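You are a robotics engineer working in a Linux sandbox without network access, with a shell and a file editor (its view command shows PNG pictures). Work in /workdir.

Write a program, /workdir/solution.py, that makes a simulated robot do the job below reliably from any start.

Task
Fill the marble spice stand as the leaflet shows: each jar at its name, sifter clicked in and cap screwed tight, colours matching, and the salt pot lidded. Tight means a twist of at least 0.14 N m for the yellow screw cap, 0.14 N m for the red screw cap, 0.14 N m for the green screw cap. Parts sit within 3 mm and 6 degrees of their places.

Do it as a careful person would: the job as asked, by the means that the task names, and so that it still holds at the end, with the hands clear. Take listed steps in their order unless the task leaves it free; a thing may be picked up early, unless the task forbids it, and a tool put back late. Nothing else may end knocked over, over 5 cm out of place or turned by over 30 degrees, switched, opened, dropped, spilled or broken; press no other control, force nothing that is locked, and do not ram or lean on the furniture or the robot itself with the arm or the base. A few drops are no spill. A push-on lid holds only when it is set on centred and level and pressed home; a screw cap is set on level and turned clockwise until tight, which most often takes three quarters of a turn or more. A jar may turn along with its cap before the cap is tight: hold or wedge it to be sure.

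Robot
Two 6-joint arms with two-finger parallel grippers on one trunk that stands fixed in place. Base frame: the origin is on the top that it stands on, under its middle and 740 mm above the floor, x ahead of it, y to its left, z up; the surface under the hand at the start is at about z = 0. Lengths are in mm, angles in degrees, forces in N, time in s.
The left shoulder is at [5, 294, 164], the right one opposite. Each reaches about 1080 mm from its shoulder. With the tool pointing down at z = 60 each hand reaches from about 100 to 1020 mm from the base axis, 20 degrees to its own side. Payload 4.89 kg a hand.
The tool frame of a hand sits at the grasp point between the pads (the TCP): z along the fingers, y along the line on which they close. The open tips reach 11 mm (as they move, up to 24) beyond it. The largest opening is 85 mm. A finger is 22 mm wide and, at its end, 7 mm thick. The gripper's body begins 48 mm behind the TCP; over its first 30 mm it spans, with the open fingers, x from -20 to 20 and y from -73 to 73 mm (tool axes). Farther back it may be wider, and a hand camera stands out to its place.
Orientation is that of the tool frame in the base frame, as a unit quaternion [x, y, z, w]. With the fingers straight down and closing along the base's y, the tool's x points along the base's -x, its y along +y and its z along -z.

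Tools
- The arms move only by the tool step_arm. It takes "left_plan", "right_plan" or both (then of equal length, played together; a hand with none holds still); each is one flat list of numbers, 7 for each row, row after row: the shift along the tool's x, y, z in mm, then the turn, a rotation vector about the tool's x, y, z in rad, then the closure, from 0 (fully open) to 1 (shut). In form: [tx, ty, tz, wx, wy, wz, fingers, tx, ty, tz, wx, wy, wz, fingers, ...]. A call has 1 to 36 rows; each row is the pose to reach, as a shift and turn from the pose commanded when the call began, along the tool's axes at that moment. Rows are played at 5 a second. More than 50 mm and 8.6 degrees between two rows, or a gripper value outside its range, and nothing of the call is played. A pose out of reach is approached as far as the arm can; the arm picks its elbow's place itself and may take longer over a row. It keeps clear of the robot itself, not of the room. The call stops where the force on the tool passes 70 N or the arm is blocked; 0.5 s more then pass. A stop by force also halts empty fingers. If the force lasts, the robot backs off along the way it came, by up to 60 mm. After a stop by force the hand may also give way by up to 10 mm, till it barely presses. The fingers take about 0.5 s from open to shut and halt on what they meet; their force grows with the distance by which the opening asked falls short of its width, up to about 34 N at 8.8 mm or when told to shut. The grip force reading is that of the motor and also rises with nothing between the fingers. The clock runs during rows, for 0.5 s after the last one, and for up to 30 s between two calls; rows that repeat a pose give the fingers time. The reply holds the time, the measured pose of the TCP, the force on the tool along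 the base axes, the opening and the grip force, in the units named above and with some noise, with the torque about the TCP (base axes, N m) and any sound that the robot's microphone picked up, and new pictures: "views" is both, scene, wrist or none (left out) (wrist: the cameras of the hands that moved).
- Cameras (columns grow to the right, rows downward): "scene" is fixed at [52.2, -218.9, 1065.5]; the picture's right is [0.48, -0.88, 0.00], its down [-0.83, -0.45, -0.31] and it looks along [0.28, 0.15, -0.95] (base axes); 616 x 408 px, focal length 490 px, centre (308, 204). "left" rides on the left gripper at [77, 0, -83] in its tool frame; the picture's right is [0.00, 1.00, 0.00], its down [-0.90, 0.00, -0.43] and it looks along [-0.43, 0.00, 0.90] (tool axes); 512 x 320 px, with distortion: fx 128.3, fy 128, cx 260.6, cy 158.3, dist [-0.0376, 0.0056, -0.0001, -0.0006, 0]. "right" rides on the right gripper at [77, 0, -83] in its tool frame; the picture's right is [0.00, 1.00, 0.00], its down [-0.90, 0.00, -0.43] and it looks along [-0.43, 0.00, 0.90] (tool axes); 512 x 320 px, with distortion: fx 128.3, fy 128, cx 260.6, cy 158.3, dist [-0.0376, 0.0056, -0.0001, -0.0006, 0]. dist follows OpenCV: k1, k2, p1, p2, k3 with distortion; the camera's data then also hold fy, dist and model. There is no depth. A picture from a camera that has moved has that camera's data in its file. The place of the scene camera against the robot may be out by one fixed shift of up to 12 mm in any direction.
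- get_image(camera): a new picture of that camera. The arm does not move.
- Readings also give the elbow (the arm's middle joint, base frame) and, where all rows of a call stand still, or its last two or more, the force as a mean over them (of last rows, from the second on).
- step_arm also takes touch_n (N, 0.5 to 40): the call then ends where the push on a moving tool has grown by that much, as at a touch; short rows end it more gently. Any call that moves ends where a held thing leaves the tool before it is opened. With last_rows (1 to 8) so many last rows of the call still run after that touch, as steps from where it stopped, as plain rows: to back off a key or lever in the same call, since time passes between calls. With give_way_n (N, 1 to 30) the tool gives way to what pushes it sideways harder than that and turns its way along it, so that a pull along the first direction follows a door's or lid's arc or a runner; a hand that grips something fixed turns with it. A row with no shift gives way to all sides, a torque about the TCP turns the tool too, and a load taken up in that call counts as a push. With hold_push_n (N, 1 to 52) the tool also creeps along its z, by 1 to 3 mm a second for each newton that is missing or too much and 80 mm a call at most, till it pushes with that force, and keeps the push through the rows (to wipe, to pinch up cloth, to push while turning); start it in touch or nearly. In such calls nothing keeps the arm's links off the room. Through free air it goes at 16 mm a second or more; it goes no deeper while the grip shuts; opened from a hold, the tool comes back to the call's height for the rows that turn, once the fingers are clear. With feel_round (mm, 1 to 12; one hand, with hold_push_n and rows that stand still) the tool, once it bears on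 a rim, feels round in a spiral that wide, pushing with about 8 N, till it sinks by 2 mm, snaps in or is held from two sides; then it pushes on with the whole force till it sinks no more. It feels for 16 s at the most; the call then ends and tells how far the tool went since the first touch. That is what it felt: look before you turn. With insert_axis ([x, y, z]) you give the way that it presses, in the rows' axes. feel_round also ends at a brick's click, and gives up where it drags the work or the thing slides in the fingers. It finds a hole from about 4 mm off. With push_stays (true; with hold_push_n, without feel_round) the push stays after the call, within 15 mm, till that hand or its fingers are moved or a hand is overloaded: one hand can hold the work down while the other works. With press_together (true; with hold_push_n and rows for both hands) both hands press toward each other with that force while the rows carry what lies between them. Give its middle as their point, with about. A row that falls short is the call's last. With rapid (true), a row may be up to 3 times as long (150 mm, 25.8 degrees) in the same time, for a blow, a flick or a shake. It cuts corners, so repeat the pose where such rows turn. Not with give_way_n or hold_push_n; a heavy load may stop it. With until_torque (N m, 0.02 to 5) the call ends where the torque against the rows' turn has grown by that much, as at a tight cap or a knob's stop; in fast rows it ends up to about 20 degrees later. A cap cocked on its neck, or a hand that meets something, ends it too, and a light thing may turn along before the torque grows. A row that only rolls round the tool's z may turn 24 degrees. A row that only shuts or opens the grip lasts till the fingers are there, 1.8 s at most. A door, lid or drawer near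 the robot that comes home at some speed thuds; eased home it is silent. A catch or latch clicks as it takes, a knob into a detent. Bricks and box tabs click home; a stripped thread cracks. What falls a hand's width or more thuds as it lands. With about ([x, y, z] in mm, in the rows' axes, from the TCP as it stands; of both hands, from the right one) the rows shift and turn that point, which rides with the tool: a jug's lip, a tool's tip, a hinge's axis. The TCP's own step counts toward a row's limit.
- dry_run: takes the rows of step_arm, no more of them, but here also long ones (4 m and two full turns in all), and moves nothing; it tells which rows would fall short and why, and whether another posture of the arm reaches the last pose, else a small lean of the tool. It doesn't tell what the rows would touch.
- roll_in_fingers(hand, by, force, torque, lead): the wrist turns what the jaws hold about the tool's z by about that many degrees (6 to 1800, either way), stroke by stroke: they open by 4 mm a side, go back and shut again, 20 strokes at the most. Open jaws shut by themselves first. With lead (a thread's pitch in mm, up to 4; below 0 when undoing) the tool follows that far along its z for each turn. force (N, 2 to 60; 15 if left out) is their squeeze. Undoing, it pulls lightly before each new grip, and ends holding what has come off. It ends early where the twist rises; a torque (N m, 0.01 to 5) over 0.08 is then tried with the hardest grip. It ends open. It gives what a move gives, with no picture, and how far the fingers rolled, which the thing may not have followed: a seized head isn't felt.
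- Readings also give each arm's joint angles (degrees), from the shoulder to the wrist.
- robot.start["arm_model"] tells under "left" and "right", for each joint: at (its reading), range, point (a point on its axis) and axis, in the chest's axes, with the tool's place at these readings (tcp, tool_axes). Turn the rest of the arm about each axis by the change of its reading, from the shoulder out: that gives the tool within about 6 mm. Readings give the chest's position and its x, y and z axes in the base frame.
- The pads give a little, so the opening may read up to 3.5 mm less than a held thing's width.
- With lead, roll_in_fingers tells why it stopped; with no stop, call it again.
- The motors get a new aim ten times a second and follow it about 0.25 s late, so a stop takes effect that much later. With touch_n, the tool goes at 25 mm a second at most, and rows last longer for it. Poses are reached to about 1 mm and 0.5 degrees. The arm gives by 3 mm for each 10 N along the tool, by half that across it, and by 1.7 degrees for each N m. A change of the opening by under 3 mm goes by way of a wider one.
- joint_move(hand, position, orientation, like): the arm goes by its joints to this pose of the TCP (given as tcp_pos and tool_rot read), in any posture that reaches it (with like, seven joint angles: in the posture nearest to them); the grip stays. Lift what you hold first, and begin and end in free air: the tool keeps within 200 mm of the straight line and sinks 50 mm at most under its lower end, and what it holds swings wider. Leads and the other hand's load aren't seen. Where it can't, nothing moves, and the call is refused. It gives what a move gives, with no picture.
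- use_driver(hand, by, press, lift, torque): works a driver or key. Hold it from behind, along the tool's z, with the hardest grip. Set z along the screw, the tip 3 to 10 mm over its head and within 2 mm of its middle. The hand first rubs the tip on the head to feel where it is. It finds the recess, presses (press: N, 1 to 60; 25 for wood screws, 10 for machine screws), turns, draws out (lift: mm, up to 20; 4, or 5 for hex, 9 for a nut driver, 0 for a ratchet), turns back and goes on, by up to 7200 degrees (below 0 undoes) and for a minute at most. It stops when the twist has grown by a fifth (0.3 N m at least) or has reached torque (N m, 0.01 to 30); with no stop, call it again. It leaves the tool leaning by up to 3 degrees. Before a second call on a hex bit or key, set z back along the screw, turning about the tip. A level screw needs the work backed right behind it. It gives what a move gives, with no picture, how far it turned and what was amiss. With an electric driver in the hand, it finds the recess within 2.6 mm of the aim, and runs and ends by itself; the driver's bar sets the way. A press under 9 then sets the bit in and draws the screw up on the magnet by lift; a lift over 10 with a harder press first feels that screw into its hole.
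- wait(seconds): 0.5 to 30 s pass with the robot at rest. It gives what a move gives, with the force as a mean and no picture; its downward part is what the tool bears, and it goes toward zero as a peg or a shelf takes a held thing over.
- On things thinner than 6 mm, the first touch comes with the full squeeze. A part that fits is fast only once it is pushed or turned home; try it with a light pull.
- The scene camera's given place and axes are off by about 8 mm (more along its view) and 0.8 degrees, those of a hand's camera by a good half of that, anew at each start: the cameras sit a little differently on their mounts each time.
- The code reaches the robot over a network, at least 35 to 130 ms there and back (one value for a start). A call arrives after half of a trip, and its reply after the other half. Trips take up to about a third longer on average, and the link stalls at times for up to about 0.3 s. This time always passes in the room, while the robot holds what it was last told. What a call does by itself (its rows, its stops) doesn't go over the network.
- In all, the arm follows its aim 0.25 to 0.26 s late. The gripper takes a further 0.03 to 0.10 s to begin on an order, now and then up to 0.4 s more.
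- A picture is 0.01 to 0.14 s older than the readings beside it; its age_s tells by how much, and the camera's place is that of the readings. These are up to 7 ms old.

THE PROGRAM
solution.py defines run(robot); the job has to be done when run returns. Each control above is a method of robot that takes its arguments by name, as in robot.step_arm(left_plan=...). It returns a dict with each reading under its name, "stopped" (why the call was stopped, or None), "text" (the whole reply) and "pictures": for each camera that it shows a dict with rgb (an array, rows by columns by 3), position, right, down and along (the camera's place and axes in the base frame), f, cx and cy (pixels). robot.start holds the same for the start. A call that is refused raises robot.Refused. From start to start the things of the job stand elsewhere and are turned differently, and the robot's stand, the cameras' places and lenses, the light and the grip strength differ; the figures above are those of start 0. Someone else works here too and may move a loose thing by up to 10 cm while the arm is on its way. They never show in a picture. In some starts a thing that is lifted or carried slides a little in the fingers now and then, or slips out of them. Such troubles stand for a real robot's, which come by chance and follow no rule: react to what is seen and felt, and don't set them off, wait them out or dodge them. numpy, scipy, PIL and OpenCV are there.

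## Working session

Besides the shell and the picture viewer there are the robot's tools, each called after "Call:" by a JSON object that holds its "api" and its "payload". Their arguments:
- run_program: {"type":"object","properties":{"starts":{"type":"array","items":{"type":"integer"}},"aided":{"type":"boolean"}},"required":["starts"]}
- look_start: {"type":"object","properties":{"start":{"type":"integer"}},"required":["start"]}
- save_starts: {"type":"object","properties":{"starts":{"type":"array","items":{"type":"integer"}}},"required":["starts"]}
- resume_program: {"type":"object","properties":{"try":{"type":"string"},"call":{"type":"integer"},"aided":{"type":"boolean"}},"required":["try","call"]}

Start 0 reads:
t: 0.0
left_tcp_pos: [558.1, 55.9, 306.5]
left_tool_rot: [0.0, 1.0, 0.0, 0.0]
left_contact_force: [0.4, 0.6, 0.5]
left_torque: [0.0, -0.03, -0.01]
left_grip_width: 85.0
left_gripper_force: 0.1
left_joint angles: [23.6, 15.2, 0.0, 78.6, 93.8, 90.0, 23.6]
left_elbow: [158.8, 370.3, 573.0]
right_tcp_pos: [436.7, -403.0, 253.8]
right_tool_rot: [-0.001, 1.0, -0.001, 0.0]
right_contact_force: [-0.7, -0.2, -0.6]
right_torque: [0.0, 0.0, -0.01]
right_grip_width: 85.3
right_gripper_force: 0.0
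right_joint angles: [-18.2, -18.2, 0.0, 118.8, 100.6, 90.1, -18.2]
right_elbow: [-64.6, -374.8, 567.2]
chest position: [-0.1, 0.1, 164.1]
chest axes: [[1.0, 0.0004, 0.0], [-0.0004, 1.0, 0.0], [0.0, 0.0, 1.0]]
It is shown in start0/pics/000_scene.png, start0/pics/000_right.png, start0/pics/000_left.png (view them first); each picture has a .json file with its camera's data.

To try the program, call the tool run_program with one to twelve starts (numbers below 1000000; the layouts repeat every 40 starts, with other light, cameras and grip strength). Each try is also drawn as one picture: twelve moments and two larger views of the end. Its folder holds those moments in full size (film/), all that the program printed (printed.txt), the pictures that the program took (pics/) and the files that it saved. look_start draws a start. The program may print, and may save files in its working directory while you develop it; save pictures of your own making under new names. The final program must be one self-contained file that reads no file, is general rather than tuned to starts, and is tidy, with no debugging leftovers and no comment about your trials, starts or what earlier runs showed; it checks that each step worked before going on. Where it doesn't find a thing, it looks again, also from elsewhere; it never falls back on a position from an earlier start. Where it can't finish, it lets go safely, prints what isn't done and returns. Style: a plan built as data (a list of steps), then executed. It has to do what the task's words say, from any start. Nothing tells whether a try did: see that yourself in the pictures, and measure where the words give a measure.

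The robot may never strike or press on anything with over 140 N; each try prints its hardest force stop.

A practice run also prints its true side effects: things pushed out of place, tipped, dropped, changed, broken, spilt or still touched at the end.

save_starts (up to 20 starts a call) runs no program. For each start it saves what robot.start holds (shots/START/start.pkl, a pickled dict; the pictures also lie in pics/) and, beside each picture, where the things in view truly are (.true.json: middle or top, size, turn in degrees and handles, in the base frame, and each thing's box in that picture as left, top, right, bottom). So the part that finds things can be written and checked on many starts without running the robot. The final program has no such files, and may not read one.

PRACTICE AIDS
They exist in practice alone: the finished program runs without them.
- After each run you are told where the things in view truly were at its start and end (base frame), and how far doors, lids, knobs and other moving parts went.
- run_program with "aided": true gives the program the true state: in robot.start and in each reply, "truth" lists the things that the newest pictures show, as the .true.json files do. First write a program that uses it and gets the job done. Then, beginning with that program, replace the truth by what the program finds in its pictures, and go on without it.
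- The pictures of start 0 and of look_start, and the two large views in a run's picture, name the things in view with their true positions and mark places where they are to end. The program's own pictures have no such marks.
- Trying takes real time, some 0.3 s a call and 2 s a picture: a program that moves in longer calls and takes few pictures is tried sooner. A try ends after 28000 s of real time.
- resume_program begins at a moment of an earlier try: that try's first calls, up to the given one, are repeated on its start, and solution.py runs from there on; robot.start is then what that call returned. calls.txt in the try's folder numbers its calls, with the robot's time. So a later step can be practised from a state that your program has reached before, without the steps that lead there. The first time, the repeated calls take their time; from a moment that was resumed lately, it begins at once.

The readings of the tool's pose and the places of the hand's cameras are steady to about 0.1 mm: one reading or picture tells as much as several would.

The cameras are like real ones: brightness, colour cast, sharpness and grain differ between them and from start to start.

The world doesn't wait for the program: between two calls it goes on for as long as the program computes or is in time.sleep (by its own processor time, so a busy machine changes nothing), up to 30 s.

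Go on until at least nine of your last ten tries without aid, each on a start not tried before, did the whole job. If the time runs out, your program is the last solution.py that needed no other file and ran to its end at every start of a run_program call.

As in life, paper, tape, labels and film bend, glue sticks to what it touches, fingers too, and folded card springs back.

```bash
cd /workdir; ls -laR . | head -50; cat start0/pics/*.json; nproc; free -g; python3 -c "import cv2, scipy, numpy; print(cv2.__version__, scipy.__version__, numpy.__version__)"; pip list 2>/dev/null
```

```text
.:
total 16
drwxr-xr-x  4 agent agent 4096 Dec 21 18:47 .
drwxr-xr-x 22 root  root  4096 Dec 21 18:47 ..
drwxr-xr-x  2 agent agent 4096 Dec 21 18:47 pics
drwxr-xr-x  3 agent agent 4096 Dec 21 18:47 start0

./pics:
total 8
drwxr-xr-x 2 agent agent 4096 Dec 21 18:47 .
drwxr-xr-x 4 agent agent 4096 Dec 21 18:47 ..

./start0:
total 12
drwxr-xr-x 3 agent agent 4096 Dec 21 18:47 .
drwxr-xr-x 4 agent agent 4096 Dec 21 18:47 ..
drwxr-xr-x 2 agent agent 4096 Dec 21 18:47 pics

./start0/pics:
total 860
drwxr-xr-x 2 agent agent   4096 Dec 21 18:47 .
drwxr-xr-x 3 agent agent   4096 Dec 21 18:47 ..
-rw-r--r-- 1 agent agent    266 Jan  1  1970 000_left.json
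-rw-r--r-- 1 agent agent 234349 Jan  1  1970 000_left.png
-rw-r--r-- 1 agent agent    275 Jan  1  1970 000_right.json
-rw-r--r-- 1 agent agent 239652 Jan  1  1970 000_right.png
-rw-r--r-- 1 agent agent    196 Jan  1  1970 000_scene.json
-rw-r--r-- 1 agent agent 377630 Jan  1  1970 000_scene.png
{"position": [481.9, 55.6, 388.7], "right": [-0.0008, 1.0, -0.0004], "down": [0.903, 0.0009, 0.4297], "along": [0.4297, -0.0, -0.903], "f": 128.3, "cx": 260.6, "cy": 158.3, "fy": 128.0, "dist": [-0.0376, 0.0056, -0.0001, -0.0006, 0], "model": "radial", "age_s": 0.1}{"position": [360.4, -403.6, 337.2], "right": [-0.0017, 1.0, -0.0024], "down": [0.9027, 0.0025, 0.4302], "along": [0.4302, -0.0014, -0.9027], "f": 128.3, "cx": 260.6, "cy": 158.3, "fy": 128.0, "dist": [-0.0376, 0.0056, -0.0001, -0.0006, 0], "model": "radial", "age_s": 0.102}{"position": [52.2, -218.9, 1065.5], "right": [0.4759, -0.8795, 0.0], "down": [-0.8348, -0.4518, -0.3146], "along": [0.2767, 0.1497, -0.9492], "f": 490.0, "cx": 308.0, "cy": 204.0, "age_s": 0.109}2
               total        used        free      shared  buff/cache   available
Mem:               3           0           3           0           0           3
Swap:              0           0           0
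4.12.0 1.16.1 2.3.5
```

View /workdir/start0/pics/000_scene.png

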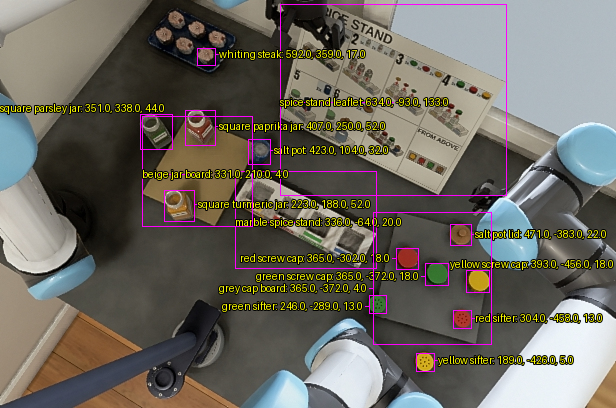

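View /workdir/start0/pics/000_right.png

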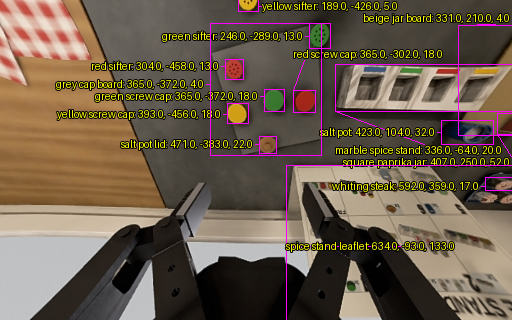

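View /workdir/start0/pics/000_left.png

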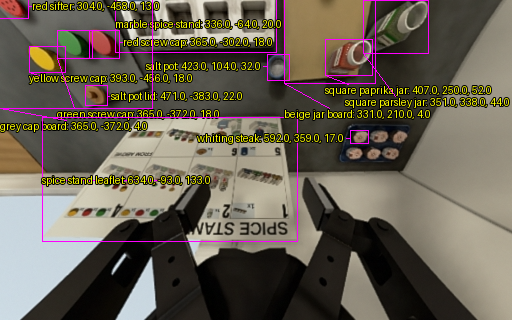

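Call:
{"api": "save_starts", "payload": {"starts": [0,1,2,3,4,5,6,7,8,9,10,11,12,13,14,15,16,17,18,19]}}

```text
shots/0: start.pkl, pics/000_scene.true.json, pics/000_right.true.json, pics/000_left.true.json
shots/1: start.pkl, pics/000_scene.true.json, pics/000_right.true.json, pics/000_left.true.json
shots/2: start.pkl, pics/000_scene.true.json, pics/000_right.true.json, pics/000_left.true.json
shots/3: start.pkl, pics/000_scene.true.json, pics/000_right.true.json, pics/000_left.true.json
shots/4: start.pkl, pics/000_scene.true.json, pics/000_right.true.json, pics/000_left.true.json
shots/5: start.pkl, pics/000_scene.true.json, pics/000_right.true.json, pics/000_left.true.json
shots/6: start.pkl, pics/000_scene.true.json, pics/000_right.true.json, pics/000_left.true.json
shots/7: start.pkl, pics/000_scene.true.json, pics/000_right.true.json, pics/000_left.true.json
shots/8: start.pkl, pics/000_scene.true.json, pics/000_right.true.json, pics/000_left.true.json
shots/9: start.pkl, pics/000_scene.true.json, pics/000_right.true.json, pics/000_left.true.json
shots/10: start.pkl, pics/000_scene.true.json, pics/000_right.true.json, pics/000_left.true.json
shots/11: start.pkl, pics/000_scene.true.json, pics/000_right.true.json, pics/000_left.true.json
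shots/12: start.pkl, pics/000_scene.true.json, pics/000_right.true.json, pics/000_left.true.json
shots/13: start.pkl, pics/000_scene.true.json, pics/000_right.true.json, pics/000_left.true.json
shots/14: start.pkl, pics/000_scene.true.json, pics/000_right.true.json, pics/000_left.true.json
shots/15: start.pkl, pics/000_scene.true.json, pics/000_right.true.json, pics/000_left.true.json
shots/16: start.pkl, pics/000_scene.true.json, pics/000_right.true.json, pics/000_left.true.json
shots/17: start.pkl, pics/000_scene.true.json, pics/000_right.true.json, pics/000_left.true.json
shots/18: start.pkl, pics/000_scene.true.json, pics/000_right.true.json, pics/000_left.true.json
shots/19: start.pkl, pics/000_scene.true.json, pics/000_right.true.json, pics/000_left.true.json
```

Call:
{"api": "look_start", "payload": {"start": 1}}

```text
t: 0.0
left_tcp_pos: [644.1, 285.3, 288.5]
left_tool_rot: [0.0, 1.0, 0.0, 0.0]
left_contact_force: [-0.6, -0.5, -0.1]
left_torque: [-0.01, 0.0, -0.02]
left_grip_width: 85.0
left_gripper_force: 0.1
left_joint angles: [0.1, 12.9, 0.0, 84.1, 97.0, 90.0, 0.1]
left_elbow: [155.6, 413.7, 578.5]
right_tcp_pos: [531.0, -181.2, 279.6]
right_tool_rot: [0.0, 1.0, 0.0, 0.0]
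right_contact_force: [0.1, -0.6, 0.6]
right_torque: [-0.01, 0.02, 0.01]
right_grip_width: 85.0
right_gripper_force: 0.1
right_joint angles: [12.2, 3.3, 0.0, 96.5, 99.8, 90.0, 12.2]
right_elbow: [83.0, -406.4, 586.4]
chest position: [0.0, 0.0, 164.0]
chest axes: [[1.0, 0.0, 0.0], [0.0, 1.0, 0.0], [0.0, 0.0, 1.0]]
pictures: runs/002_start1/pics/000_scene.png, runs/002_start1/pics/000_right.png, runs/002_start1/pics/000_left.png
```

```bash
cd /workdir; ls -R shots/0 runs; cat shots/0/pics/000_scene.true.json; echo; python3 -c "
import pickle
d=pickle.load(open('shots/0/start.pkl','rb'))
for k,v in d.items():
    if k=='pictures':
        for c,p in v.items(): print(c,{a:(b if a!='rgb' else b.shape) for a,b in p.items()})
    else: print(k,v)
"
```

```text
runs:
002_start1

runs/002_start1:
pics

runs/002_start1/pics:
000_left.json
000_left.png
000_right.json
000_right.png
000_scene.json
000_scene.png

shots/0:
pics
start.pkl

shots/0/pics:
000_left.json
000_left.png
000_left.true.json
000_right.json
000_right.png
000_right.true.json
000_scene.json
000_scene.png
000_scene.true.json
{"time_s": 0.0, "things": [{"name": "marble spice stand", "centre": [336.0, -64.0, 20.0], "size": [310.0, 80.0, 40.0], "yaw": -90.0, "tilt": 0, "foot_top_z": [0.0, 40.0], "box": [235, 171, 376, 268]}, {"name": "square turmeric jar", "centre": [223.0, 188.0, 52.0], "size": [44.0, 44.0, 88.0], "yaw": 41.0, "tilt": 0, "foot_top_z": [8.0, 96.0], "box": [164, 190, 194, 221]}, {"name": "square paprika jar", "centre": [407.0, 250.0, 52.0], "size": [44.0, 44.0, 88.0], "yaw": -96.0, "tilt": 0, "foot_top_z": [8.0, 96.0], "box": [185, 110, 215, 145]}, {"name": "square parsley jar", "centre": [351.0, 338.0, 44.0], "size": [44.0, 44.0, 88.0], "yaw": 156.0, "tilt": 0, "foot_top_z": [0.0, 88.0], "box": [140,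 114, 172, 149]}, {"name": "salt pot", "centre": [423.0, 104.0, 32.0], "size": [44.0, 44.0, 55.0], "yaw": -140.0, "tilt": 14, "foot_top_z": [-3.0, 66.0], "box": [248, 139, 270, 164]}, {"name": "salt pot lid", "centre": [471.0, -383.0, 22.0], "size": [46.0, 46.0, 28.0], "yaw": 53.0, "tilt": 0, "foot_top_z": [8.0, 36.0], "box": [450, 224, 471, 245]}, {"name": "yellow sifter", "centre": [189.0, -426.0, 5.0], "size": [36.0, 36.0, 10.0], "yaw": -175.0, "tilt": 0, "foot_top_z": [0.0, 10.0], "box": [416, 353, 434, 371]}, {"name": "yellow screw cap", "centre": [393.0, -456.0, 18.0], "size": [44.0, 44.0, 20.0], "yaw": 105.0, "tilt": 0, "foot_top_z": [8.0, 28.0], "box": [466, 270, 489, 292]}, {"name": "red sifter", "centre": [304.0, -458.0, 13.0], "size": [36.0, 36.0, 10.0], "yaw": 103.0, "tilt": 0, "foot_top_z": [8.0, 18.0], "box": [453, 310, 471, 328]}, {"name": "red screw cap", "centre": [365.0, -302.0, 18.0], "size": [44.0, 44.0, 20.0], "yaw": 111.0, "tilt": 0, "foot_top_z": [8.0, 28.0], "box": [396, 248, 418, 269]}, {"name": "green sifter", "centre": [246.0, -289.0, 13.0], "size": [36.0, 36.0, 10.0], "yaw": 143.0, "tilt": 0, "foot_top_z": [8.0, 18.0], "box": [369, 295, 386, 313]}, {"name": "green screw cap", "centre": [365.0, -372.0, 18.0], "size": [44.0, 44.0, 20.0], "yaw": 103.0, "tilt": 0, "foot_top_z": [8.0, 28.0], "box": [425, 263, 448, 285]}, {"name": "grey cap board", "centre": [365.0, -372.0, 4.0], "size": [220.0, 240.0, 8.0], "yaw": -77.0, "tilt": 0, "foot_top_z": [0.0, 8.0], "box": [373, 212, 491, 344]}, {"name": "spice stand leaflet", "centre": [634.0, -93.0, 133.0], "size": [420.0, 193.0, 265.0], "yaw": -90.0, "tilt": 0, "foot_top_z": [0.0, 265.0], "box": [280, 4, 506, 195]}, {"name": "beige jar board", "centre": [331.0, 210.0, 4.0], "size": [190.0, 220.0, 8.0], "yaw":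 -85.0, "tilt": 0, "foot_top_z": [0.0, 8.0], "box": [142, 116, 252, 226]}, {"name": "whiting steak", "centre": [592.0, 359.0, 17.0], "size": [43.0, 37.0, 27.0], "yaw": -84.0, "tilt": 0, "foot_top_z": [4.0, 31.0], "box": [197, 48, 215, 65]}]}
stopped None
text t: 0.0
left_tcp_pos: [558.1, 55.9, 306.5]
left_tool_rot: [0.0, 1.0, 0.0, 0.0]
left_contact_force: [0.4, 0.6, 0.5]
left_torque: [0.0, -0.03, -0.01]
left_grip_width: 85.0
left_gripper_force: 0.1
left_joint angles: [23.6, 15.2, 0.0, 78.6, 93.8, 90.0, 23.6]
left_elbow: [158.8, 370.3, 573.0]
right_tcp_pos: [436.7, -403.0, 253.8]
right_tool_rot: [-0.001, 1.0, -0.001, 0.0]
right_contact_force: [-0.7, -0.2, -0.6]
right_torque: [0.0, 0.0, -0.01]
right_grip_width: 85.3
right_gripper_force: 0.0
right_joint angles: [-18.2, -18.2, 0.0, 118.8, 100.6, 90.1, -18.2]
right_elbow: [-64.6, -374.8, 567.2]
chest position: [-0.1, 0.1, 164.1]
chest axes: [[1.0, 0.0004, 0.0], [-0.0004, 1.0, 0.0], [0.0, 0.0, 1.0]]
t 0.0
left_tcp_pos [558.1, 55.9, 306.5]
left_tool_rot [0.0, 1.0, 0.0, 0.0]
left_contact_force [0.4, 0.6, 0.5]
left_torque [0.0, -0.03, -0.01]
left_grip_width 85.0
left_gripper_force 0.1
left_joint angles [23.6, 15.2, 0.0, 78.6, 93.8, 90.0, 23.6]
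left_elbow [158.8, 370.3, 573.0]
right_tcp_pos [436.7, -403.0, 253.8]
right_tool_rot [-0.001, 1.0, -0.001, 0.0]
right_contact_force [-0.7, -0.2, -0.6]
right_torque [0.0, 0.0, -0.01]
right_grip_width 85.3
right_gripper_force 0.0
right_joint angles [-18.2, -18.2, 0.0, 118.8, 100.6, 90.1, -18.2]
right_elbow [-64.6, -374.8, 567.2]
chest position [-0.1, 0.1, 164.1]
chest axes [[1.0, 0.0004, 0.0], [-0.0004, 1.0, 0.0], [0.0, 0.0, 1.0]]
scene {'position': array([  52.2, -218.9, 1065.5]), 'right': array([ 0.4759, -0.8795,  0.    ]), 'down': array([-0.8348, -0.4518, -0.3146]), 'along': array([ 0.2767,  0.1497, -0.9492]), 'f': 490.0, 'cx': 308.0, 'cy': 204.0, 'age_s': 0.109, 'rgb': (408, 616, 3)}
right {'position': array([ 360.4, -403.6,  337.2]), 'right': array([-0.0017,  1.    , -0.0024]), 'down': array([0.9027, 0.0025, 0.4302]), 'along': array([ 0.4302, -0.0014, -0.9027]), 'f': 128.3, 'cx': 260.6, 'cy': 158.3, 'fy': 128.0, 'dist': array([-0.0376,  0.0056, -0.0001, -0.0006,  0.    ]), 'model': 'radial', 'age_s': 0.102, 'rgb': (320, 512, 3)}
left {'position': array([481.9,  55.6, 388.7]), 'right': array([-8.e-04,  1.e+00, -4.e-04]), 'down': array([9.030e-01, 9.000e-04, 4.297e-01]), 'along': array([ 0.4297, -0.    , -0.903 ]), 'f': 128.3, 'cx': 260.6, 'cy': 158.3, 'fy': 128.0, 'dist': array([-0.0376,  0.0056, -0.0001, -0.0006,  0.    ]), 'model': 'radial', 'age_s': 0.1, 'rgb': (320, 512, 3)}
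arm_model {'left': {'at': [23.63, 15.17, 0.0, 78.6, 93.77, 89.99, 23.65], 'range': [[-170.0, 170.0], [-95.0, 112.0], [0.0, 0.0], [2.0, 164.0], [-66.0, 273.0], [-170.0, 170.0], [-175.0, 175.0]], 'point': [[60.0, 420.0, 0.0], [4.7, 293.6, 0.0], [4.7, 293.6, 0.0], [159.1, 369.0, 410.2], [517.5, 212.2, 384.4], [466.6, 95.9, 384.4], [558.2, 55.8, 284.4]], 'axis': [[0.0, 0.0, -1.0], [0.4008, 0.9162, 0.0], [0.0, 0.0, 0.0], [0.4008, 0.9162, 0.0], [-0.4008, -0.9162, 0.0], [0.9162, -0.4008, -0.0001], [0.0001, 0.0001, 1.0]], 'slides': [False, False, False, False, False, False, False], 'tcp': [558.2, 55.8, 142.4], 'tool_axes': [[-1.0, -0.0003, 0.0001], [-0.0003, 1.0, -0.0001], [-0.0001, -0.0001, -1.0]]}, 'right': {'at': [-18.18, -18.25, 0.0, 118.81, 100.62, 90.11, -18.22], 'range': [[-170.0, 170.0], [-95.0, 112.0], [0.0, 0.0], [2.0, 164.0], [-66.0, 273.0], [-170.0, 170.0], [-175.0, 175.0]], 'point': [[60.0, -420.0, 0.0], [103.1, -288.9, 0.0], [103.1, -288.9, 0.0], [-64.3, -371.8, 403.7], [301.9, -492.0, 331.8], [341.5, -371.4, 331.8], [436.5, -402.8, 231.9]], 'axis': [[0.0, 0.0, 1.0], [0.312, 0.9501, 0.0], [0.0, 0.0, 0.0], [0.312, 0.9501, 0.0], [-0.312, -0.9501, 0.0], [-0.9501, 0.312, -0.001], [0.0004, -0.0021, -1.0]], 'slides': [False, False, False, False, False, False, False], 'tcp': [436.6, -403.1, 89.9], 'tool_axes': [[-1.0, -0.0008, -0.0004], [-0.0008, 1.0, -0.0021], [0.0004, -0.0021, -1.0]]}}
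```

View /workdir/runs/002_start1/pics/000_scene.png

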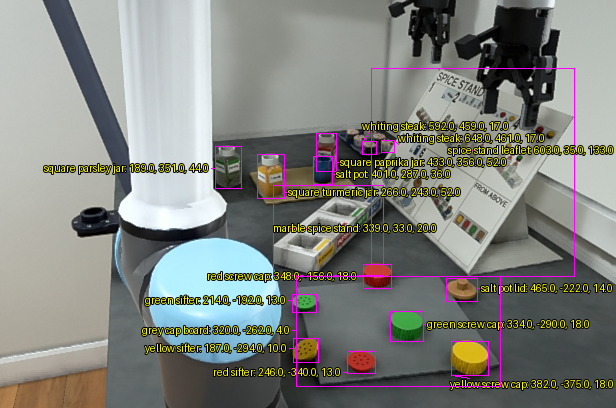

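```bash
cd /workdir; mkdir -p v; cat > mont.py <<'E'
import sys,pickle,numpy as np,cv2
from PIL import Image
def mont(ims,cols,out,labels=None):
    h=max(i.shape[0] for i in ims);w=max(i.shape[1] for i in ims)
    rows=(len(ims)+cols-1)//cols
    M=np.zeros((rows*h,cols*w,3),np.uint8)
    for k,i in enumerate(ims):
        i=np.ascontiguousarray(i).copy()
        if labels: cv2.putText(i,str(labels[k]),(4,16),0,0.55,(255,255,0),2)
        M[k//cols*h:k//cols*h+i.shape[0],k%cols*w:k%cols*w+i.shape[1]]=i
    Image.fromarray(M).save(out)
if __name__=='__main__':
    for a in (0,10):
        ims=[pickle.load(open(f'shots/{s}/start.pkl','rb'))['pictures']['scene']['rgb'] for s in range(a,a+10)]
        mont(ims,3,f'v/m{a}.png',list(range(a,a+10)))
E
python3 mont.py; python3 -c "
import pickle,json
for s in range(20):
    d=pickle.load(open(f'shots/{s}/start.pkl','rb'))
    p=d['pictures']['scene']
    print(s,p['position'],p['along'],p['f'],p['rgb'].shape,d['left_tcp_pos'],d['right_tcp_pos'],d['chest position'],d['pictures']['left']['f'],d['pictures']['left']['rgb'].shape, d['pictures']['left']['dist'])
"
```

```text
0 [  52.2 -218.9 1065.5] [ 0.2767  0.1497 -0.9492] 490.0 (408, 616, 3) [558.1, 55.9, 306.5] [436.7, -403.0, 253.8] [-0.1, 0.1, 164.1] 128.3 (320, 512, 3) [-0.0376  0.0056 -0.0001 -0.0006  0.    ]
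1 [  13.3 -853.2  495.4] [ 0.2474  0.8764 -0.4132] 548.6 (408, 616, 3) [644.1, 285.3, 288.5] [531.0, -181.2, 279.6] [0.0, 0.0, 164.0] 128.3 (320, 512, 3) [-0.0376  0.0056 -0.0001 -0.0006  0.    ]
2 [ -50.9  -14.6 1061.2] [ 0.2718  0.1668 -0.9478] 325.8 (408, 616, 3) [597.4, 383.1, 317.5] [552.8, -96.8, 265.2] [-0.1, 0.0, 163.9] 128.3 (320, 512, 3) [-0.0376  0.0056 -0.0001 -0.0006  0.    ]
3 [ -399.2 -1335.4  1089.4] [ 0.4155  0.662  -0.6238] 560.5 (408, 616, 3) [641.7, 84.8, 253.7] [528.6, -450.9, 295.4] [-0.0, 0.1, 163.9] 128.3 (320, 512, 3) [-0.0376  0.0056 -0.0001 -0.0006  0.    ]
4 [  74.9 -706.5  754.4] [ 0.1789  0.6062 -0.775 ] 560.5 (408, 616, 3) [547.1, 124.7, 251.5] [503.6, -247.7, 321.2] [-0.1, -0.1, 164.1] 128.3 (320, 512, 3) [-0.0376  0.0056 -0.0001 -0.0006  0.    ]
5 [ -150.3 -1407.1   664.5] [ 0.32    0.8692 -0.377 ] 560.5 (408, 616, 3) [560.8, 15.3, 317.3] [337.4, -726.1, 307.2] [-0.2, -0.1, 164.0] 128.3 (320, 512, 3) [-0.0376  0.0056 -0.0001 -0.0006  0.    ]
6 [  77.7 -293.8 1052.7] [ 0.1514  0.3425 -0.9272] 380.2 (408, 616, 3) [568.8, 289.1, 315.2] [514.1, -224.9, 329.2] [-0.0, 0.0, 163.9] 128.3 (320, 512, 3) [-0.0376  0.0056 -0.0001 -0.0006  0.    ]
7 [  12.   -66.1 1051.2] [ 0.2706  0.1335 -0.9534] 358.3 (408, 616, 3) [486.7, 512.2, 296.7] [474.4, -18.1, 286.8] [0.0, 0.1, 164.1] 128.3 (320, 512, 3) [-0.0376  0.0056 -0.0001 -0.0006  0.    ]
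8 [ -50.2   85.9 1038.1] [ 0.3526 -0.0724 -0.933 ] 454.4 (408, 616, 3) [623.4, 281.2, 281.3] [579.3, -230.1, 263.3] [0.1, -0.1, 163.8] 128.3 (320, 512, 3) [-0.0376  0.0056 -0.0001 -0.0006  0.    ]
9 [  -8.1   -9.6 1019.7] [ 0.3968 -0.024  -0.9176] 560.5 (408, 616, 3) [550.4, 108.1, 322.6] [503.6, -409.9, 315.3] [-0.2, -0.1, 164.0] 128.3 (320, 512, 3) [-0.0376  0.0056 -0.0001 -0.0006  0.    ]
10 [ -39.8 -691.8  614.9] [ 0.4895  0.6467 -0.5849] 463.9 (408, 616, 3) [491.5, 270.7, 353.9] [537.5, -160.4, 333.8] [0.0, -0.0, 164.1] 128.3 (320, 512, 3) [-0.0376  0.0056 -0.0001 -0.0006  0.    ]
11 [-90.1  -2.5 821.4] [ 0.4202 -0.0152 -0.9073] 259.4 (408, 616, 3) [633.5, 359.1, 297.9] [597.0, -186.7, 334.2] [0.3, 0.1, 164.0] 128.3 (320, 512, 3) [-0.0376  0.0056 -0.0001 -0.0006  0.    ]
12 [ 102.1 -838.7  638.7] [ 0.1933  0.8049 -0.561 ] 456.2 (408, 616, 3) [596.2, 228.7, 349.6] [510.0, -234.0, 320.4] [-0.1, 0.1, 164.0] 128.3 (320, 512, 3) [-0.0376  0.0056 -0.0001 -0.0006  0.    ]
13 [ -169.1 -1039.    895.6] [ 0.4331  0.6876 -0.5827] 560.5 (408, 616, 3) [529.6, 185.1, 337.1] [621.6, -408.3, 354.9] [-0.0, -0.0, 163.8] 128.3 (320, 512, 3) [-0.0376  0.0056 -0.0001 -0.0006  0.    ]
14 [ -54.7 -815.7  535.9] [ 0.3893  0.7745 -0.4986] 466.1 (408, 616, 3) [615.2, 189.6, 279.7] [555.7, -330.5, 281.8] [0.0, 0.1, 164.1] 128.3 (320, 512, 3) [-0.0376  0.0056 -0.0001 -0.0006  0.    ]
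15 [ -62.1 -105.9 1063.6] [ 0.2521  0.1575 -0.9548] 345.1 (408, 616, 3) [520.0, 210.9, 348.4] [513.3, -282.0, 271.8] [0.0, 0.1, 164.2] 128.3 (320, 512, 3) [-0.0376  0.0056 -0.0001 -0.0006  0.    ]
16 [  59.2  117.5 1119.1] [ 0.2231 -0.1785 -0.9583] 350.1 (408, 616, 3) [575.4, 181.9, 314.1] [629.7, -378.2, 281.5] [-0.0, 0.1, 164.0] 128.3 (320, 512, 3) [-0.0376  0.0056 -0.0001 -0.0006  0.    ]
17 [  71.5  185.2 1002.2] [ 0.2535 -0.319  -0.9132] 384.8 (408, 616, 3) [540.1, 152.2, 263.2] [614.7, -360.4, 296.5] [-0.1, -0.0, 164.0] 128.3 (320, 512, 3) [-0.0376  0.0056 -0.0001 -0.0006  0.    ]
18 [  75.8 -845.   729.4] [ 0.1599  0.6894 -0.7066] 517.3 (408, 616, 3) [641.5, 85.9, 273.9] [493.9, -395.8, 343.3] [0.1, 0.1, 163.9] 128.3 (320, 512, 3) [-0.0376  0.0056 -0.0001 -0.0006  0.    ]
19 [ -71.2  151.3 1099.5] [ 0.2539 -0.0709 -0.9646] 371.8 (408, 616, 3) [342.4, 183.3, 331.1] [513.3, -282.0, 271.7] [-0.1, -0.2, 164.0] 128.3 (320, 512, 3) [-0.0376  0.0056 -0.0001 -0.0006  0.    ]
```

View /workdir/v/m0.png

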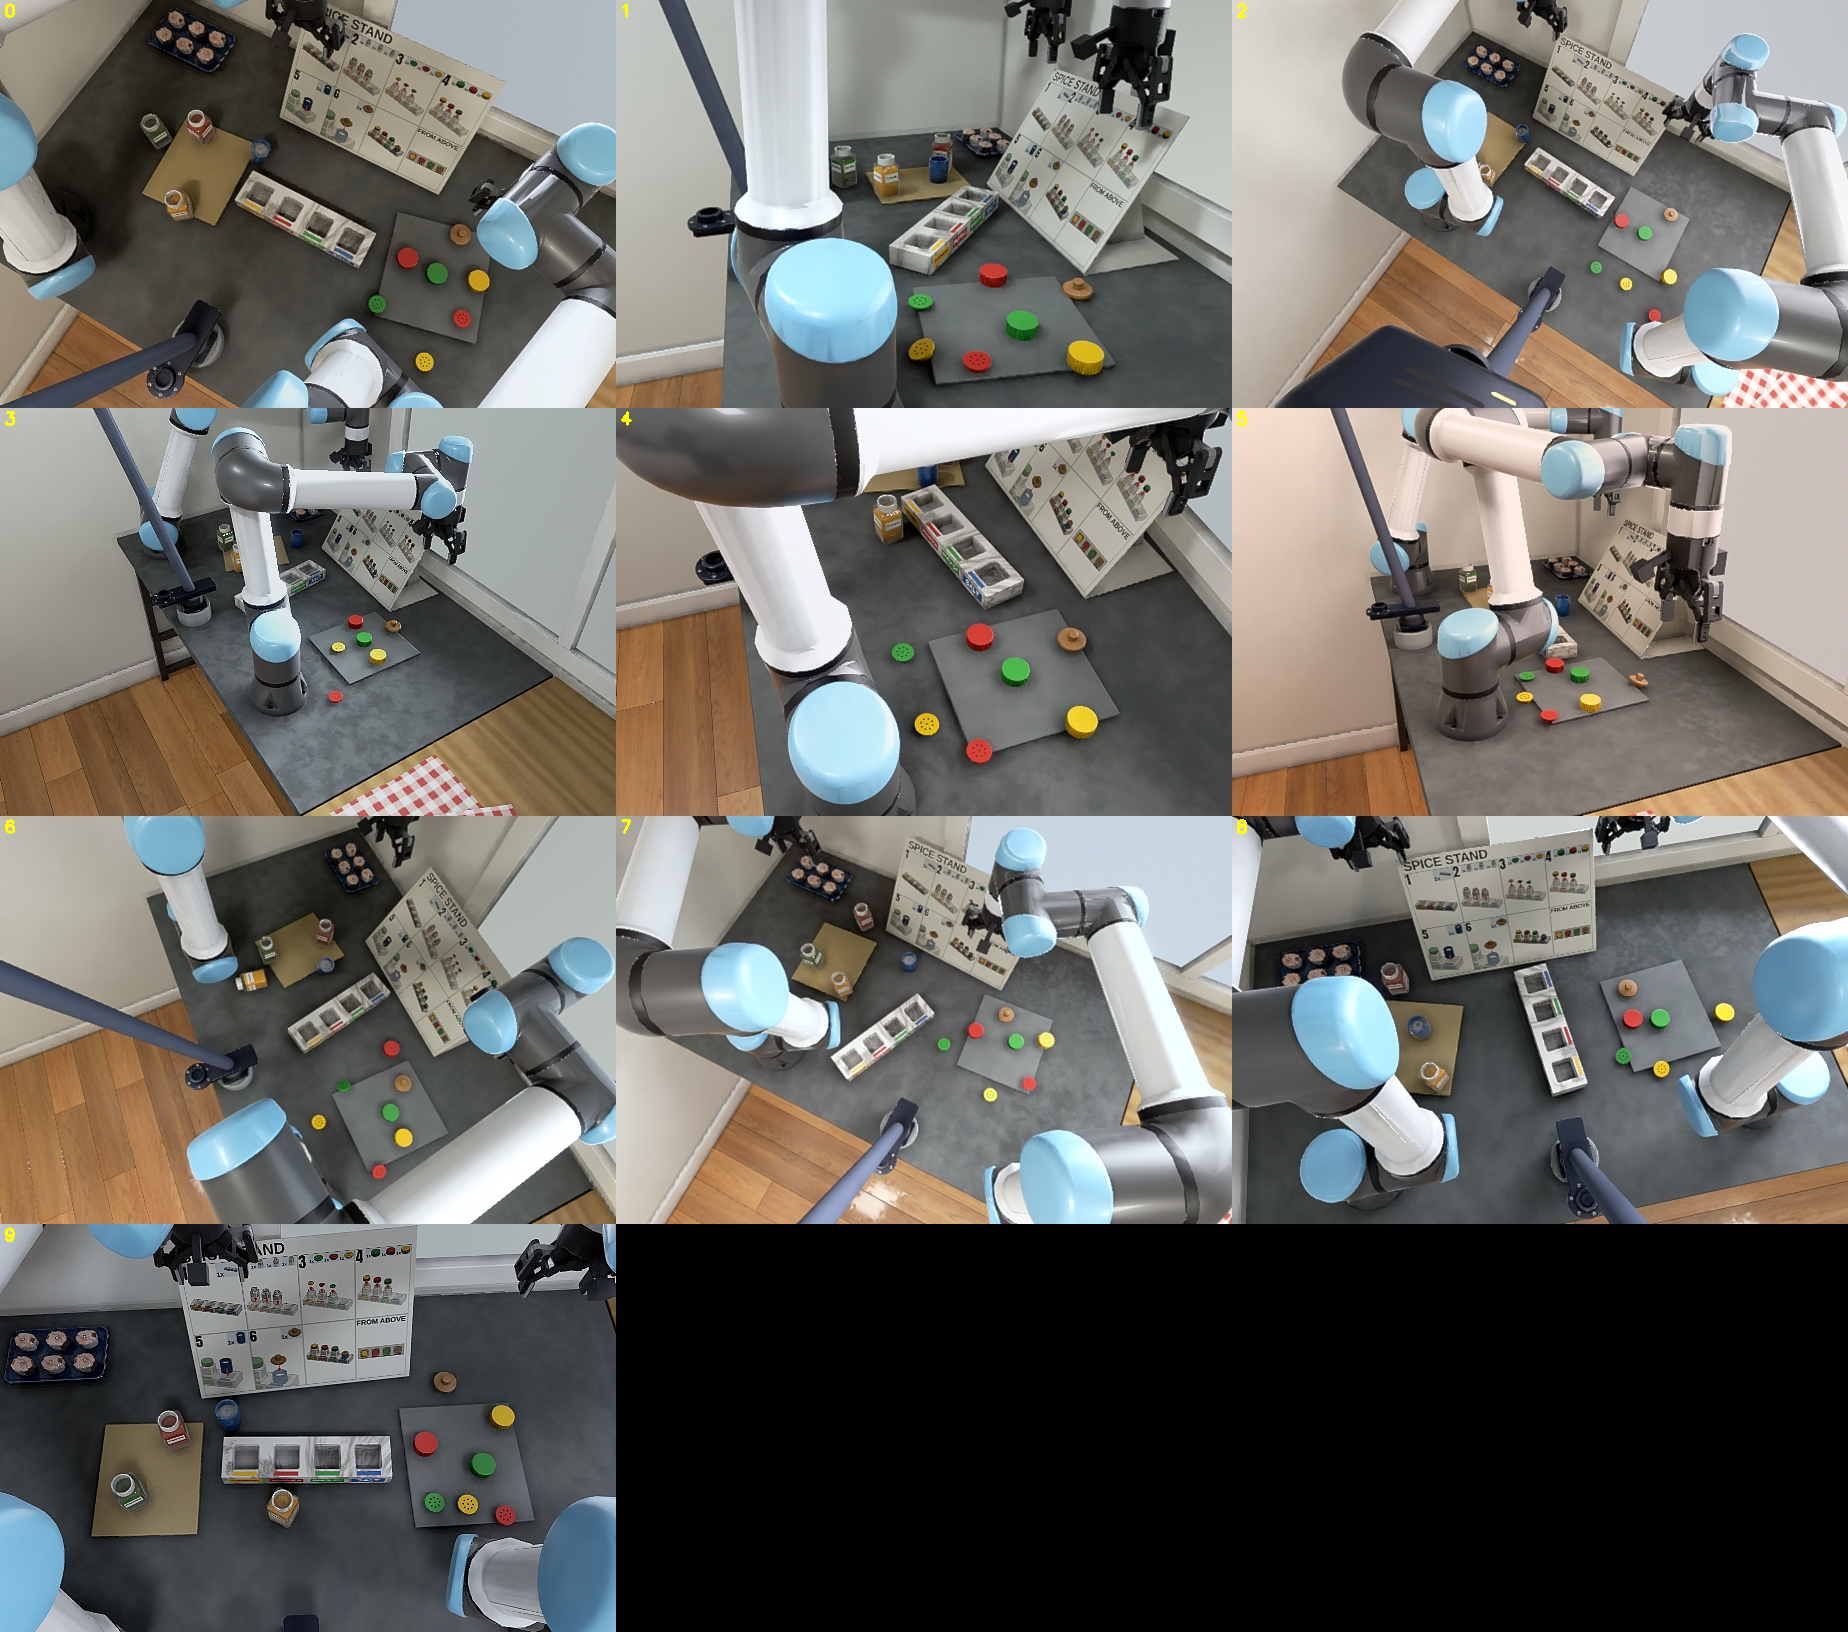

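View /workdir/v/m10.png

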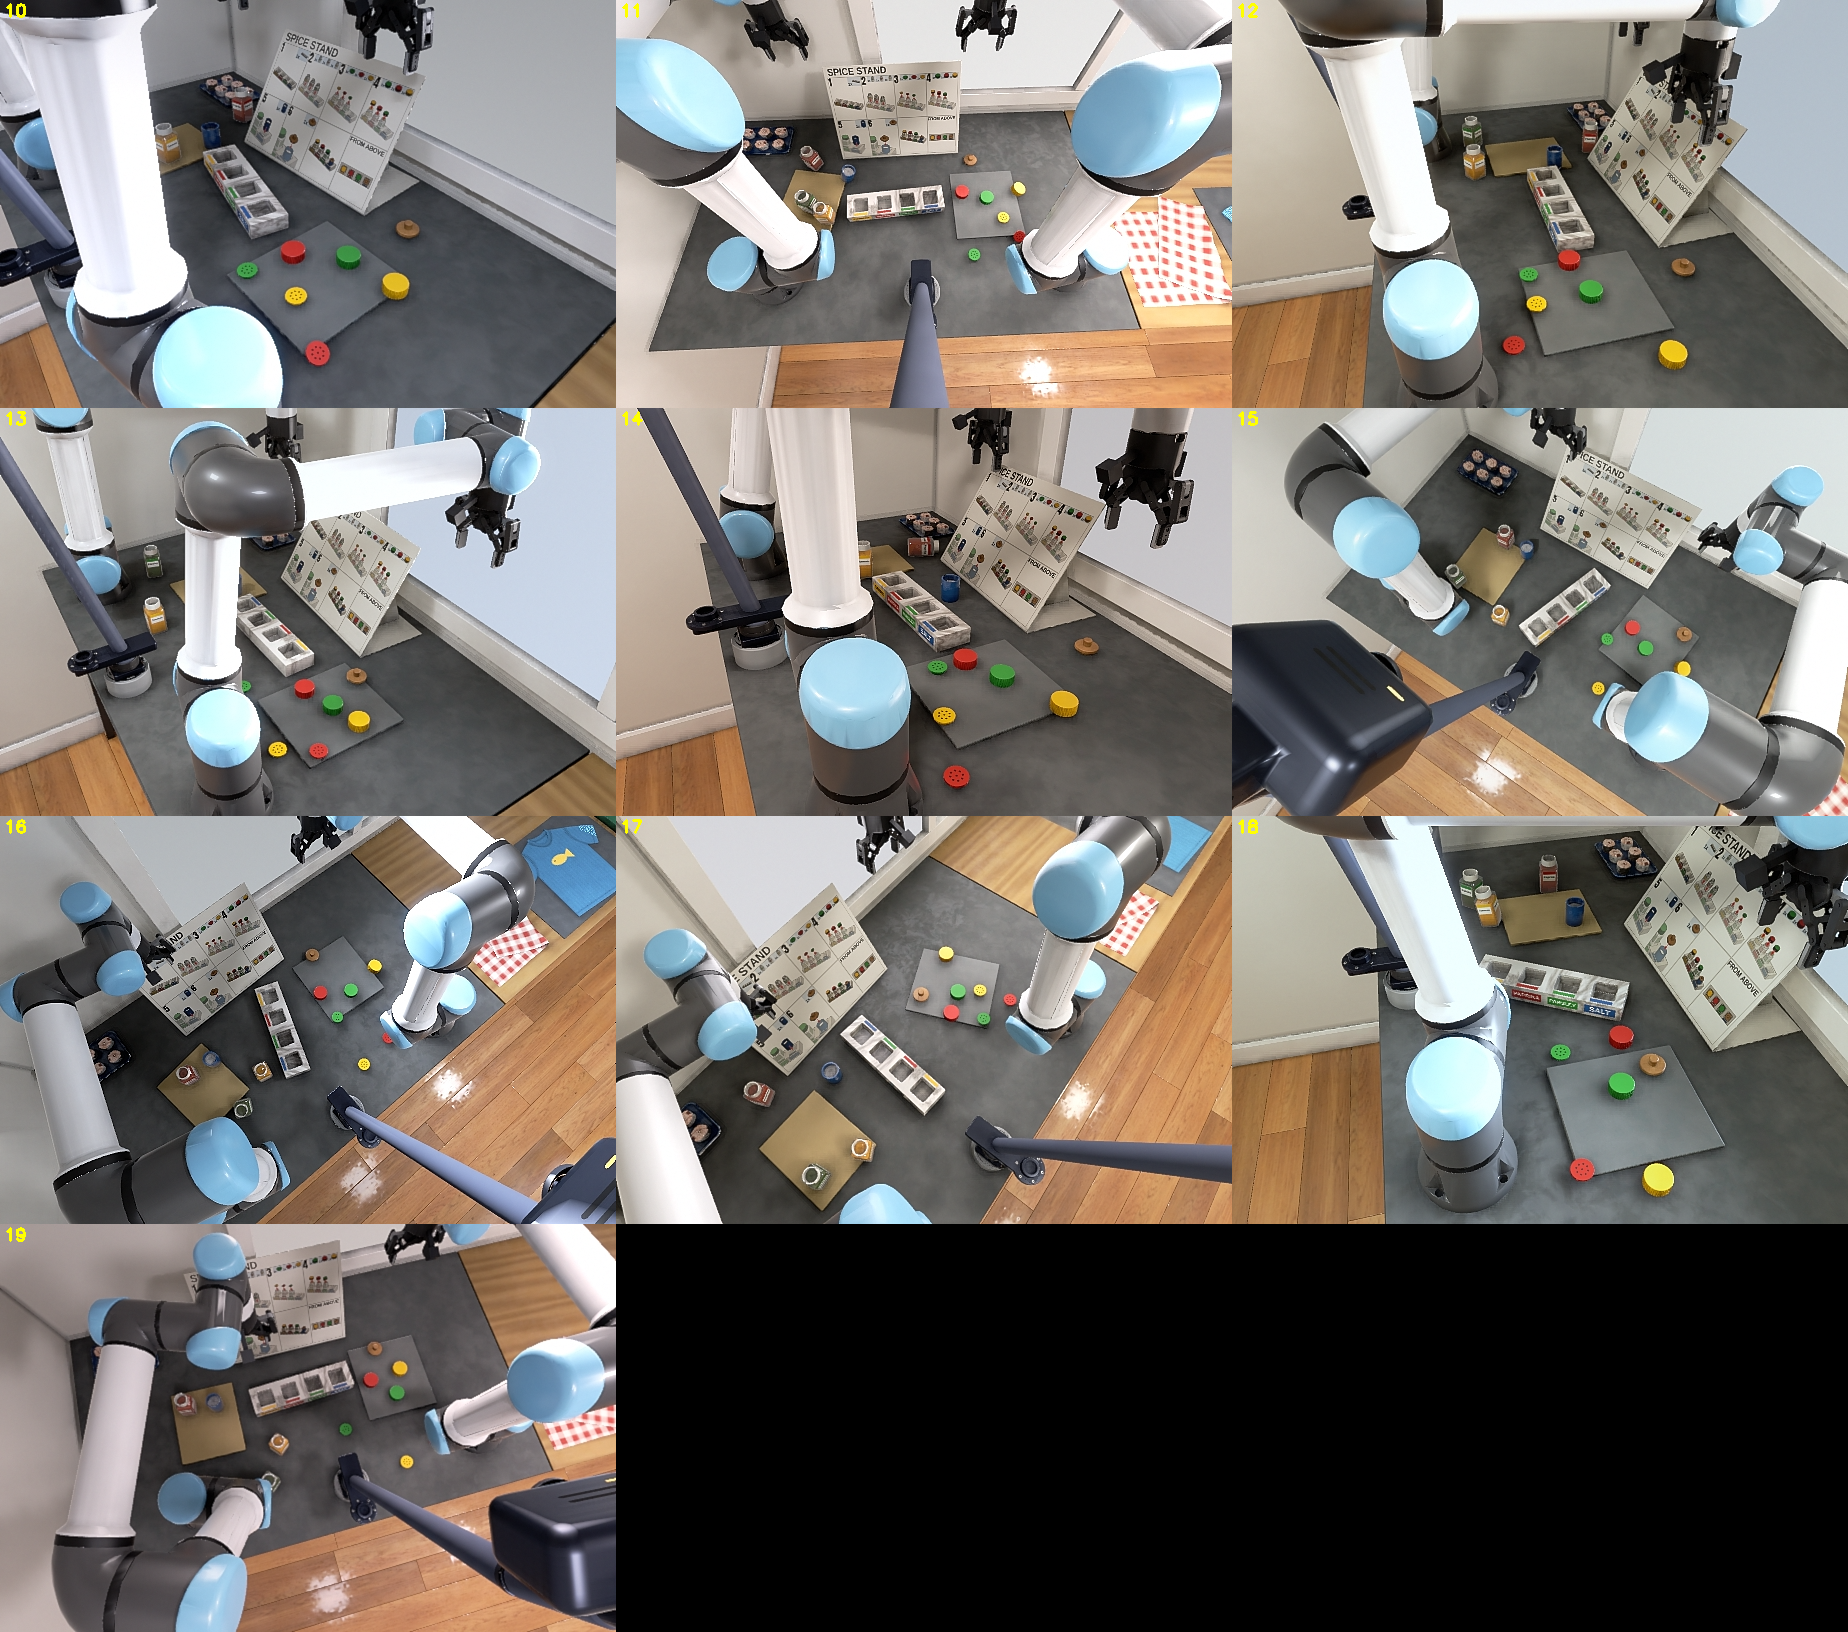

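Call:
{"api": "save_starts", "payload": {"starts": [20,21,22,23,24,25,26,27,28,29,30,31,32,33,34,35,36,37,38,39]}}

```text
shots/20: start.pkl, pics/000_scene.true.json, pics/000_right.true.json, pics/000_left.true.json
shots/21: start.pkl, pics/000_scene.true.json, pics/000_right.true.json, pics/000_left.true.json
shots/22: start.pkl, pics/000_scene.true.json, pics/000_right.true.json, pics/000_left.true.json
shots/23: start.pkl, pics/000_scene.true.json, pics/000_right.true.json, pics/000_left.true.json
shots/24: start.pkl, pics/000_scene.true.json, pics/000_right.true.json, pics/000_left.true.json
shots/25: start.pkl, pics/000_scene.true.json, pics/000_right.true.json, pics/000_left.true.json
shots/26: start.pkl, pics/000_scene.true.json, pics/000_right.true.json, pics/000_left.true.json
shots/27: start.pkl, pics/000_scene.true.json, pics/000_right.true.json, pics/000_left.true.json
shots/28: start.pkl, pics/000_scene.true.json, pics/000_right.true.json, pics/000_left.true.json
shots/29: start.pkl, pics/000_scene.true.json, pics/000_right.true.json, pics/000_left.true.json
shots/30: start.pkl, pics/000_scene.true.json, pics/000_right.true.json, pics/000_left.true.json
shots/31: start.pkl, pics/000_scene.true.json, pics/000_right.true.json, pics/000_left.true.json
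shots/32: start.pkl, pics/000_scene.true.json, pics/000_right.true.json, pics/000_left.true.json
shots/33: start.pkl, pics/000_scene.true.json, pics/000_right.true.json, pics/000_left.true.json
shots/34: start.pkl, pics/000_scene.true.json, pics/000_right.true.json, pics/000_left.true.json
shots/35: start.pkl, pics/000_scene.true.json, pics/000_right.true.json, pics/000_left.true.json
shots/36: start.pkl, pics/000_scene.true.json, pics/000_right.true.json, pics/000_left.true.json
shots/37: start.pkl, pics/000_scene.true.json, pics/000_right.true.json, pics/000_left.true.json
shots/38: start.pkl, pics/000_scene.true.json, pics/000_right.true.json, pics/000_left.true.json
shots/39: start.pkl, pics/000_scene.true.json, pics/000_right.true.json, pics/000_left.true.json
```

```bash
cd /workdir; cat > truth.py <<'E'
import json,glob
def truth(s):
    T={}
    for f in glob.glob(f'/workdir/shots/{s}/pics/*.true.json'):
        for t in json.load(open(f))['things']:
            if t['name']=='whiting steak': continue
            T[t['name']]=t
    return T
E
python3 -c "
from truth import *
import numpy as np
A={s:truth(s) for s in range(40)}
names=sorted({n for T in A.values() for n in T})
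for n in names:
    L=[(s,T[n]) for s,T in A.items() if n in T]
    c=np.array([t['centre'] for s,t in L])
    print(n,len(L),{tuple(t['size']) for s,t in L},c.min(0),c.max(0))
    print('   tilted:',[(s,t['tilt'],t['centre'],t['foot_top_z']) for s,t in L if t['tilt']>0])
    if 'stand' in n or 'board' in n: print('   yaw',[int(t['yaw']) for s,t in L])
    print('   keys',{k for s,t in L for k in t})
"
```

```text
beige jar board 23 {(190.0, 220.0, 8.0)} [261. 202.   4.] [357. 363.   4.]
   tilted: []
   yaw [-85, -100, -92, -86, -90, -91, -89, -81, -91, -90, -91, -94, -92, -93, -67, -90, -92, -71, -90, -90, -79, -92, -88]
   keys {'box', 'foot_top_z', 'tilt', 'centre', 'name', 'yaw', 'size'}Traceback (most recent call last):
  File "<string>", line 9, in <module>
    print(n,len(L),{tuple(t['size']) for s,t in L},c.min(0),c.max(0))
                          ~^^^^^^^^
KeyError: 'size'
```

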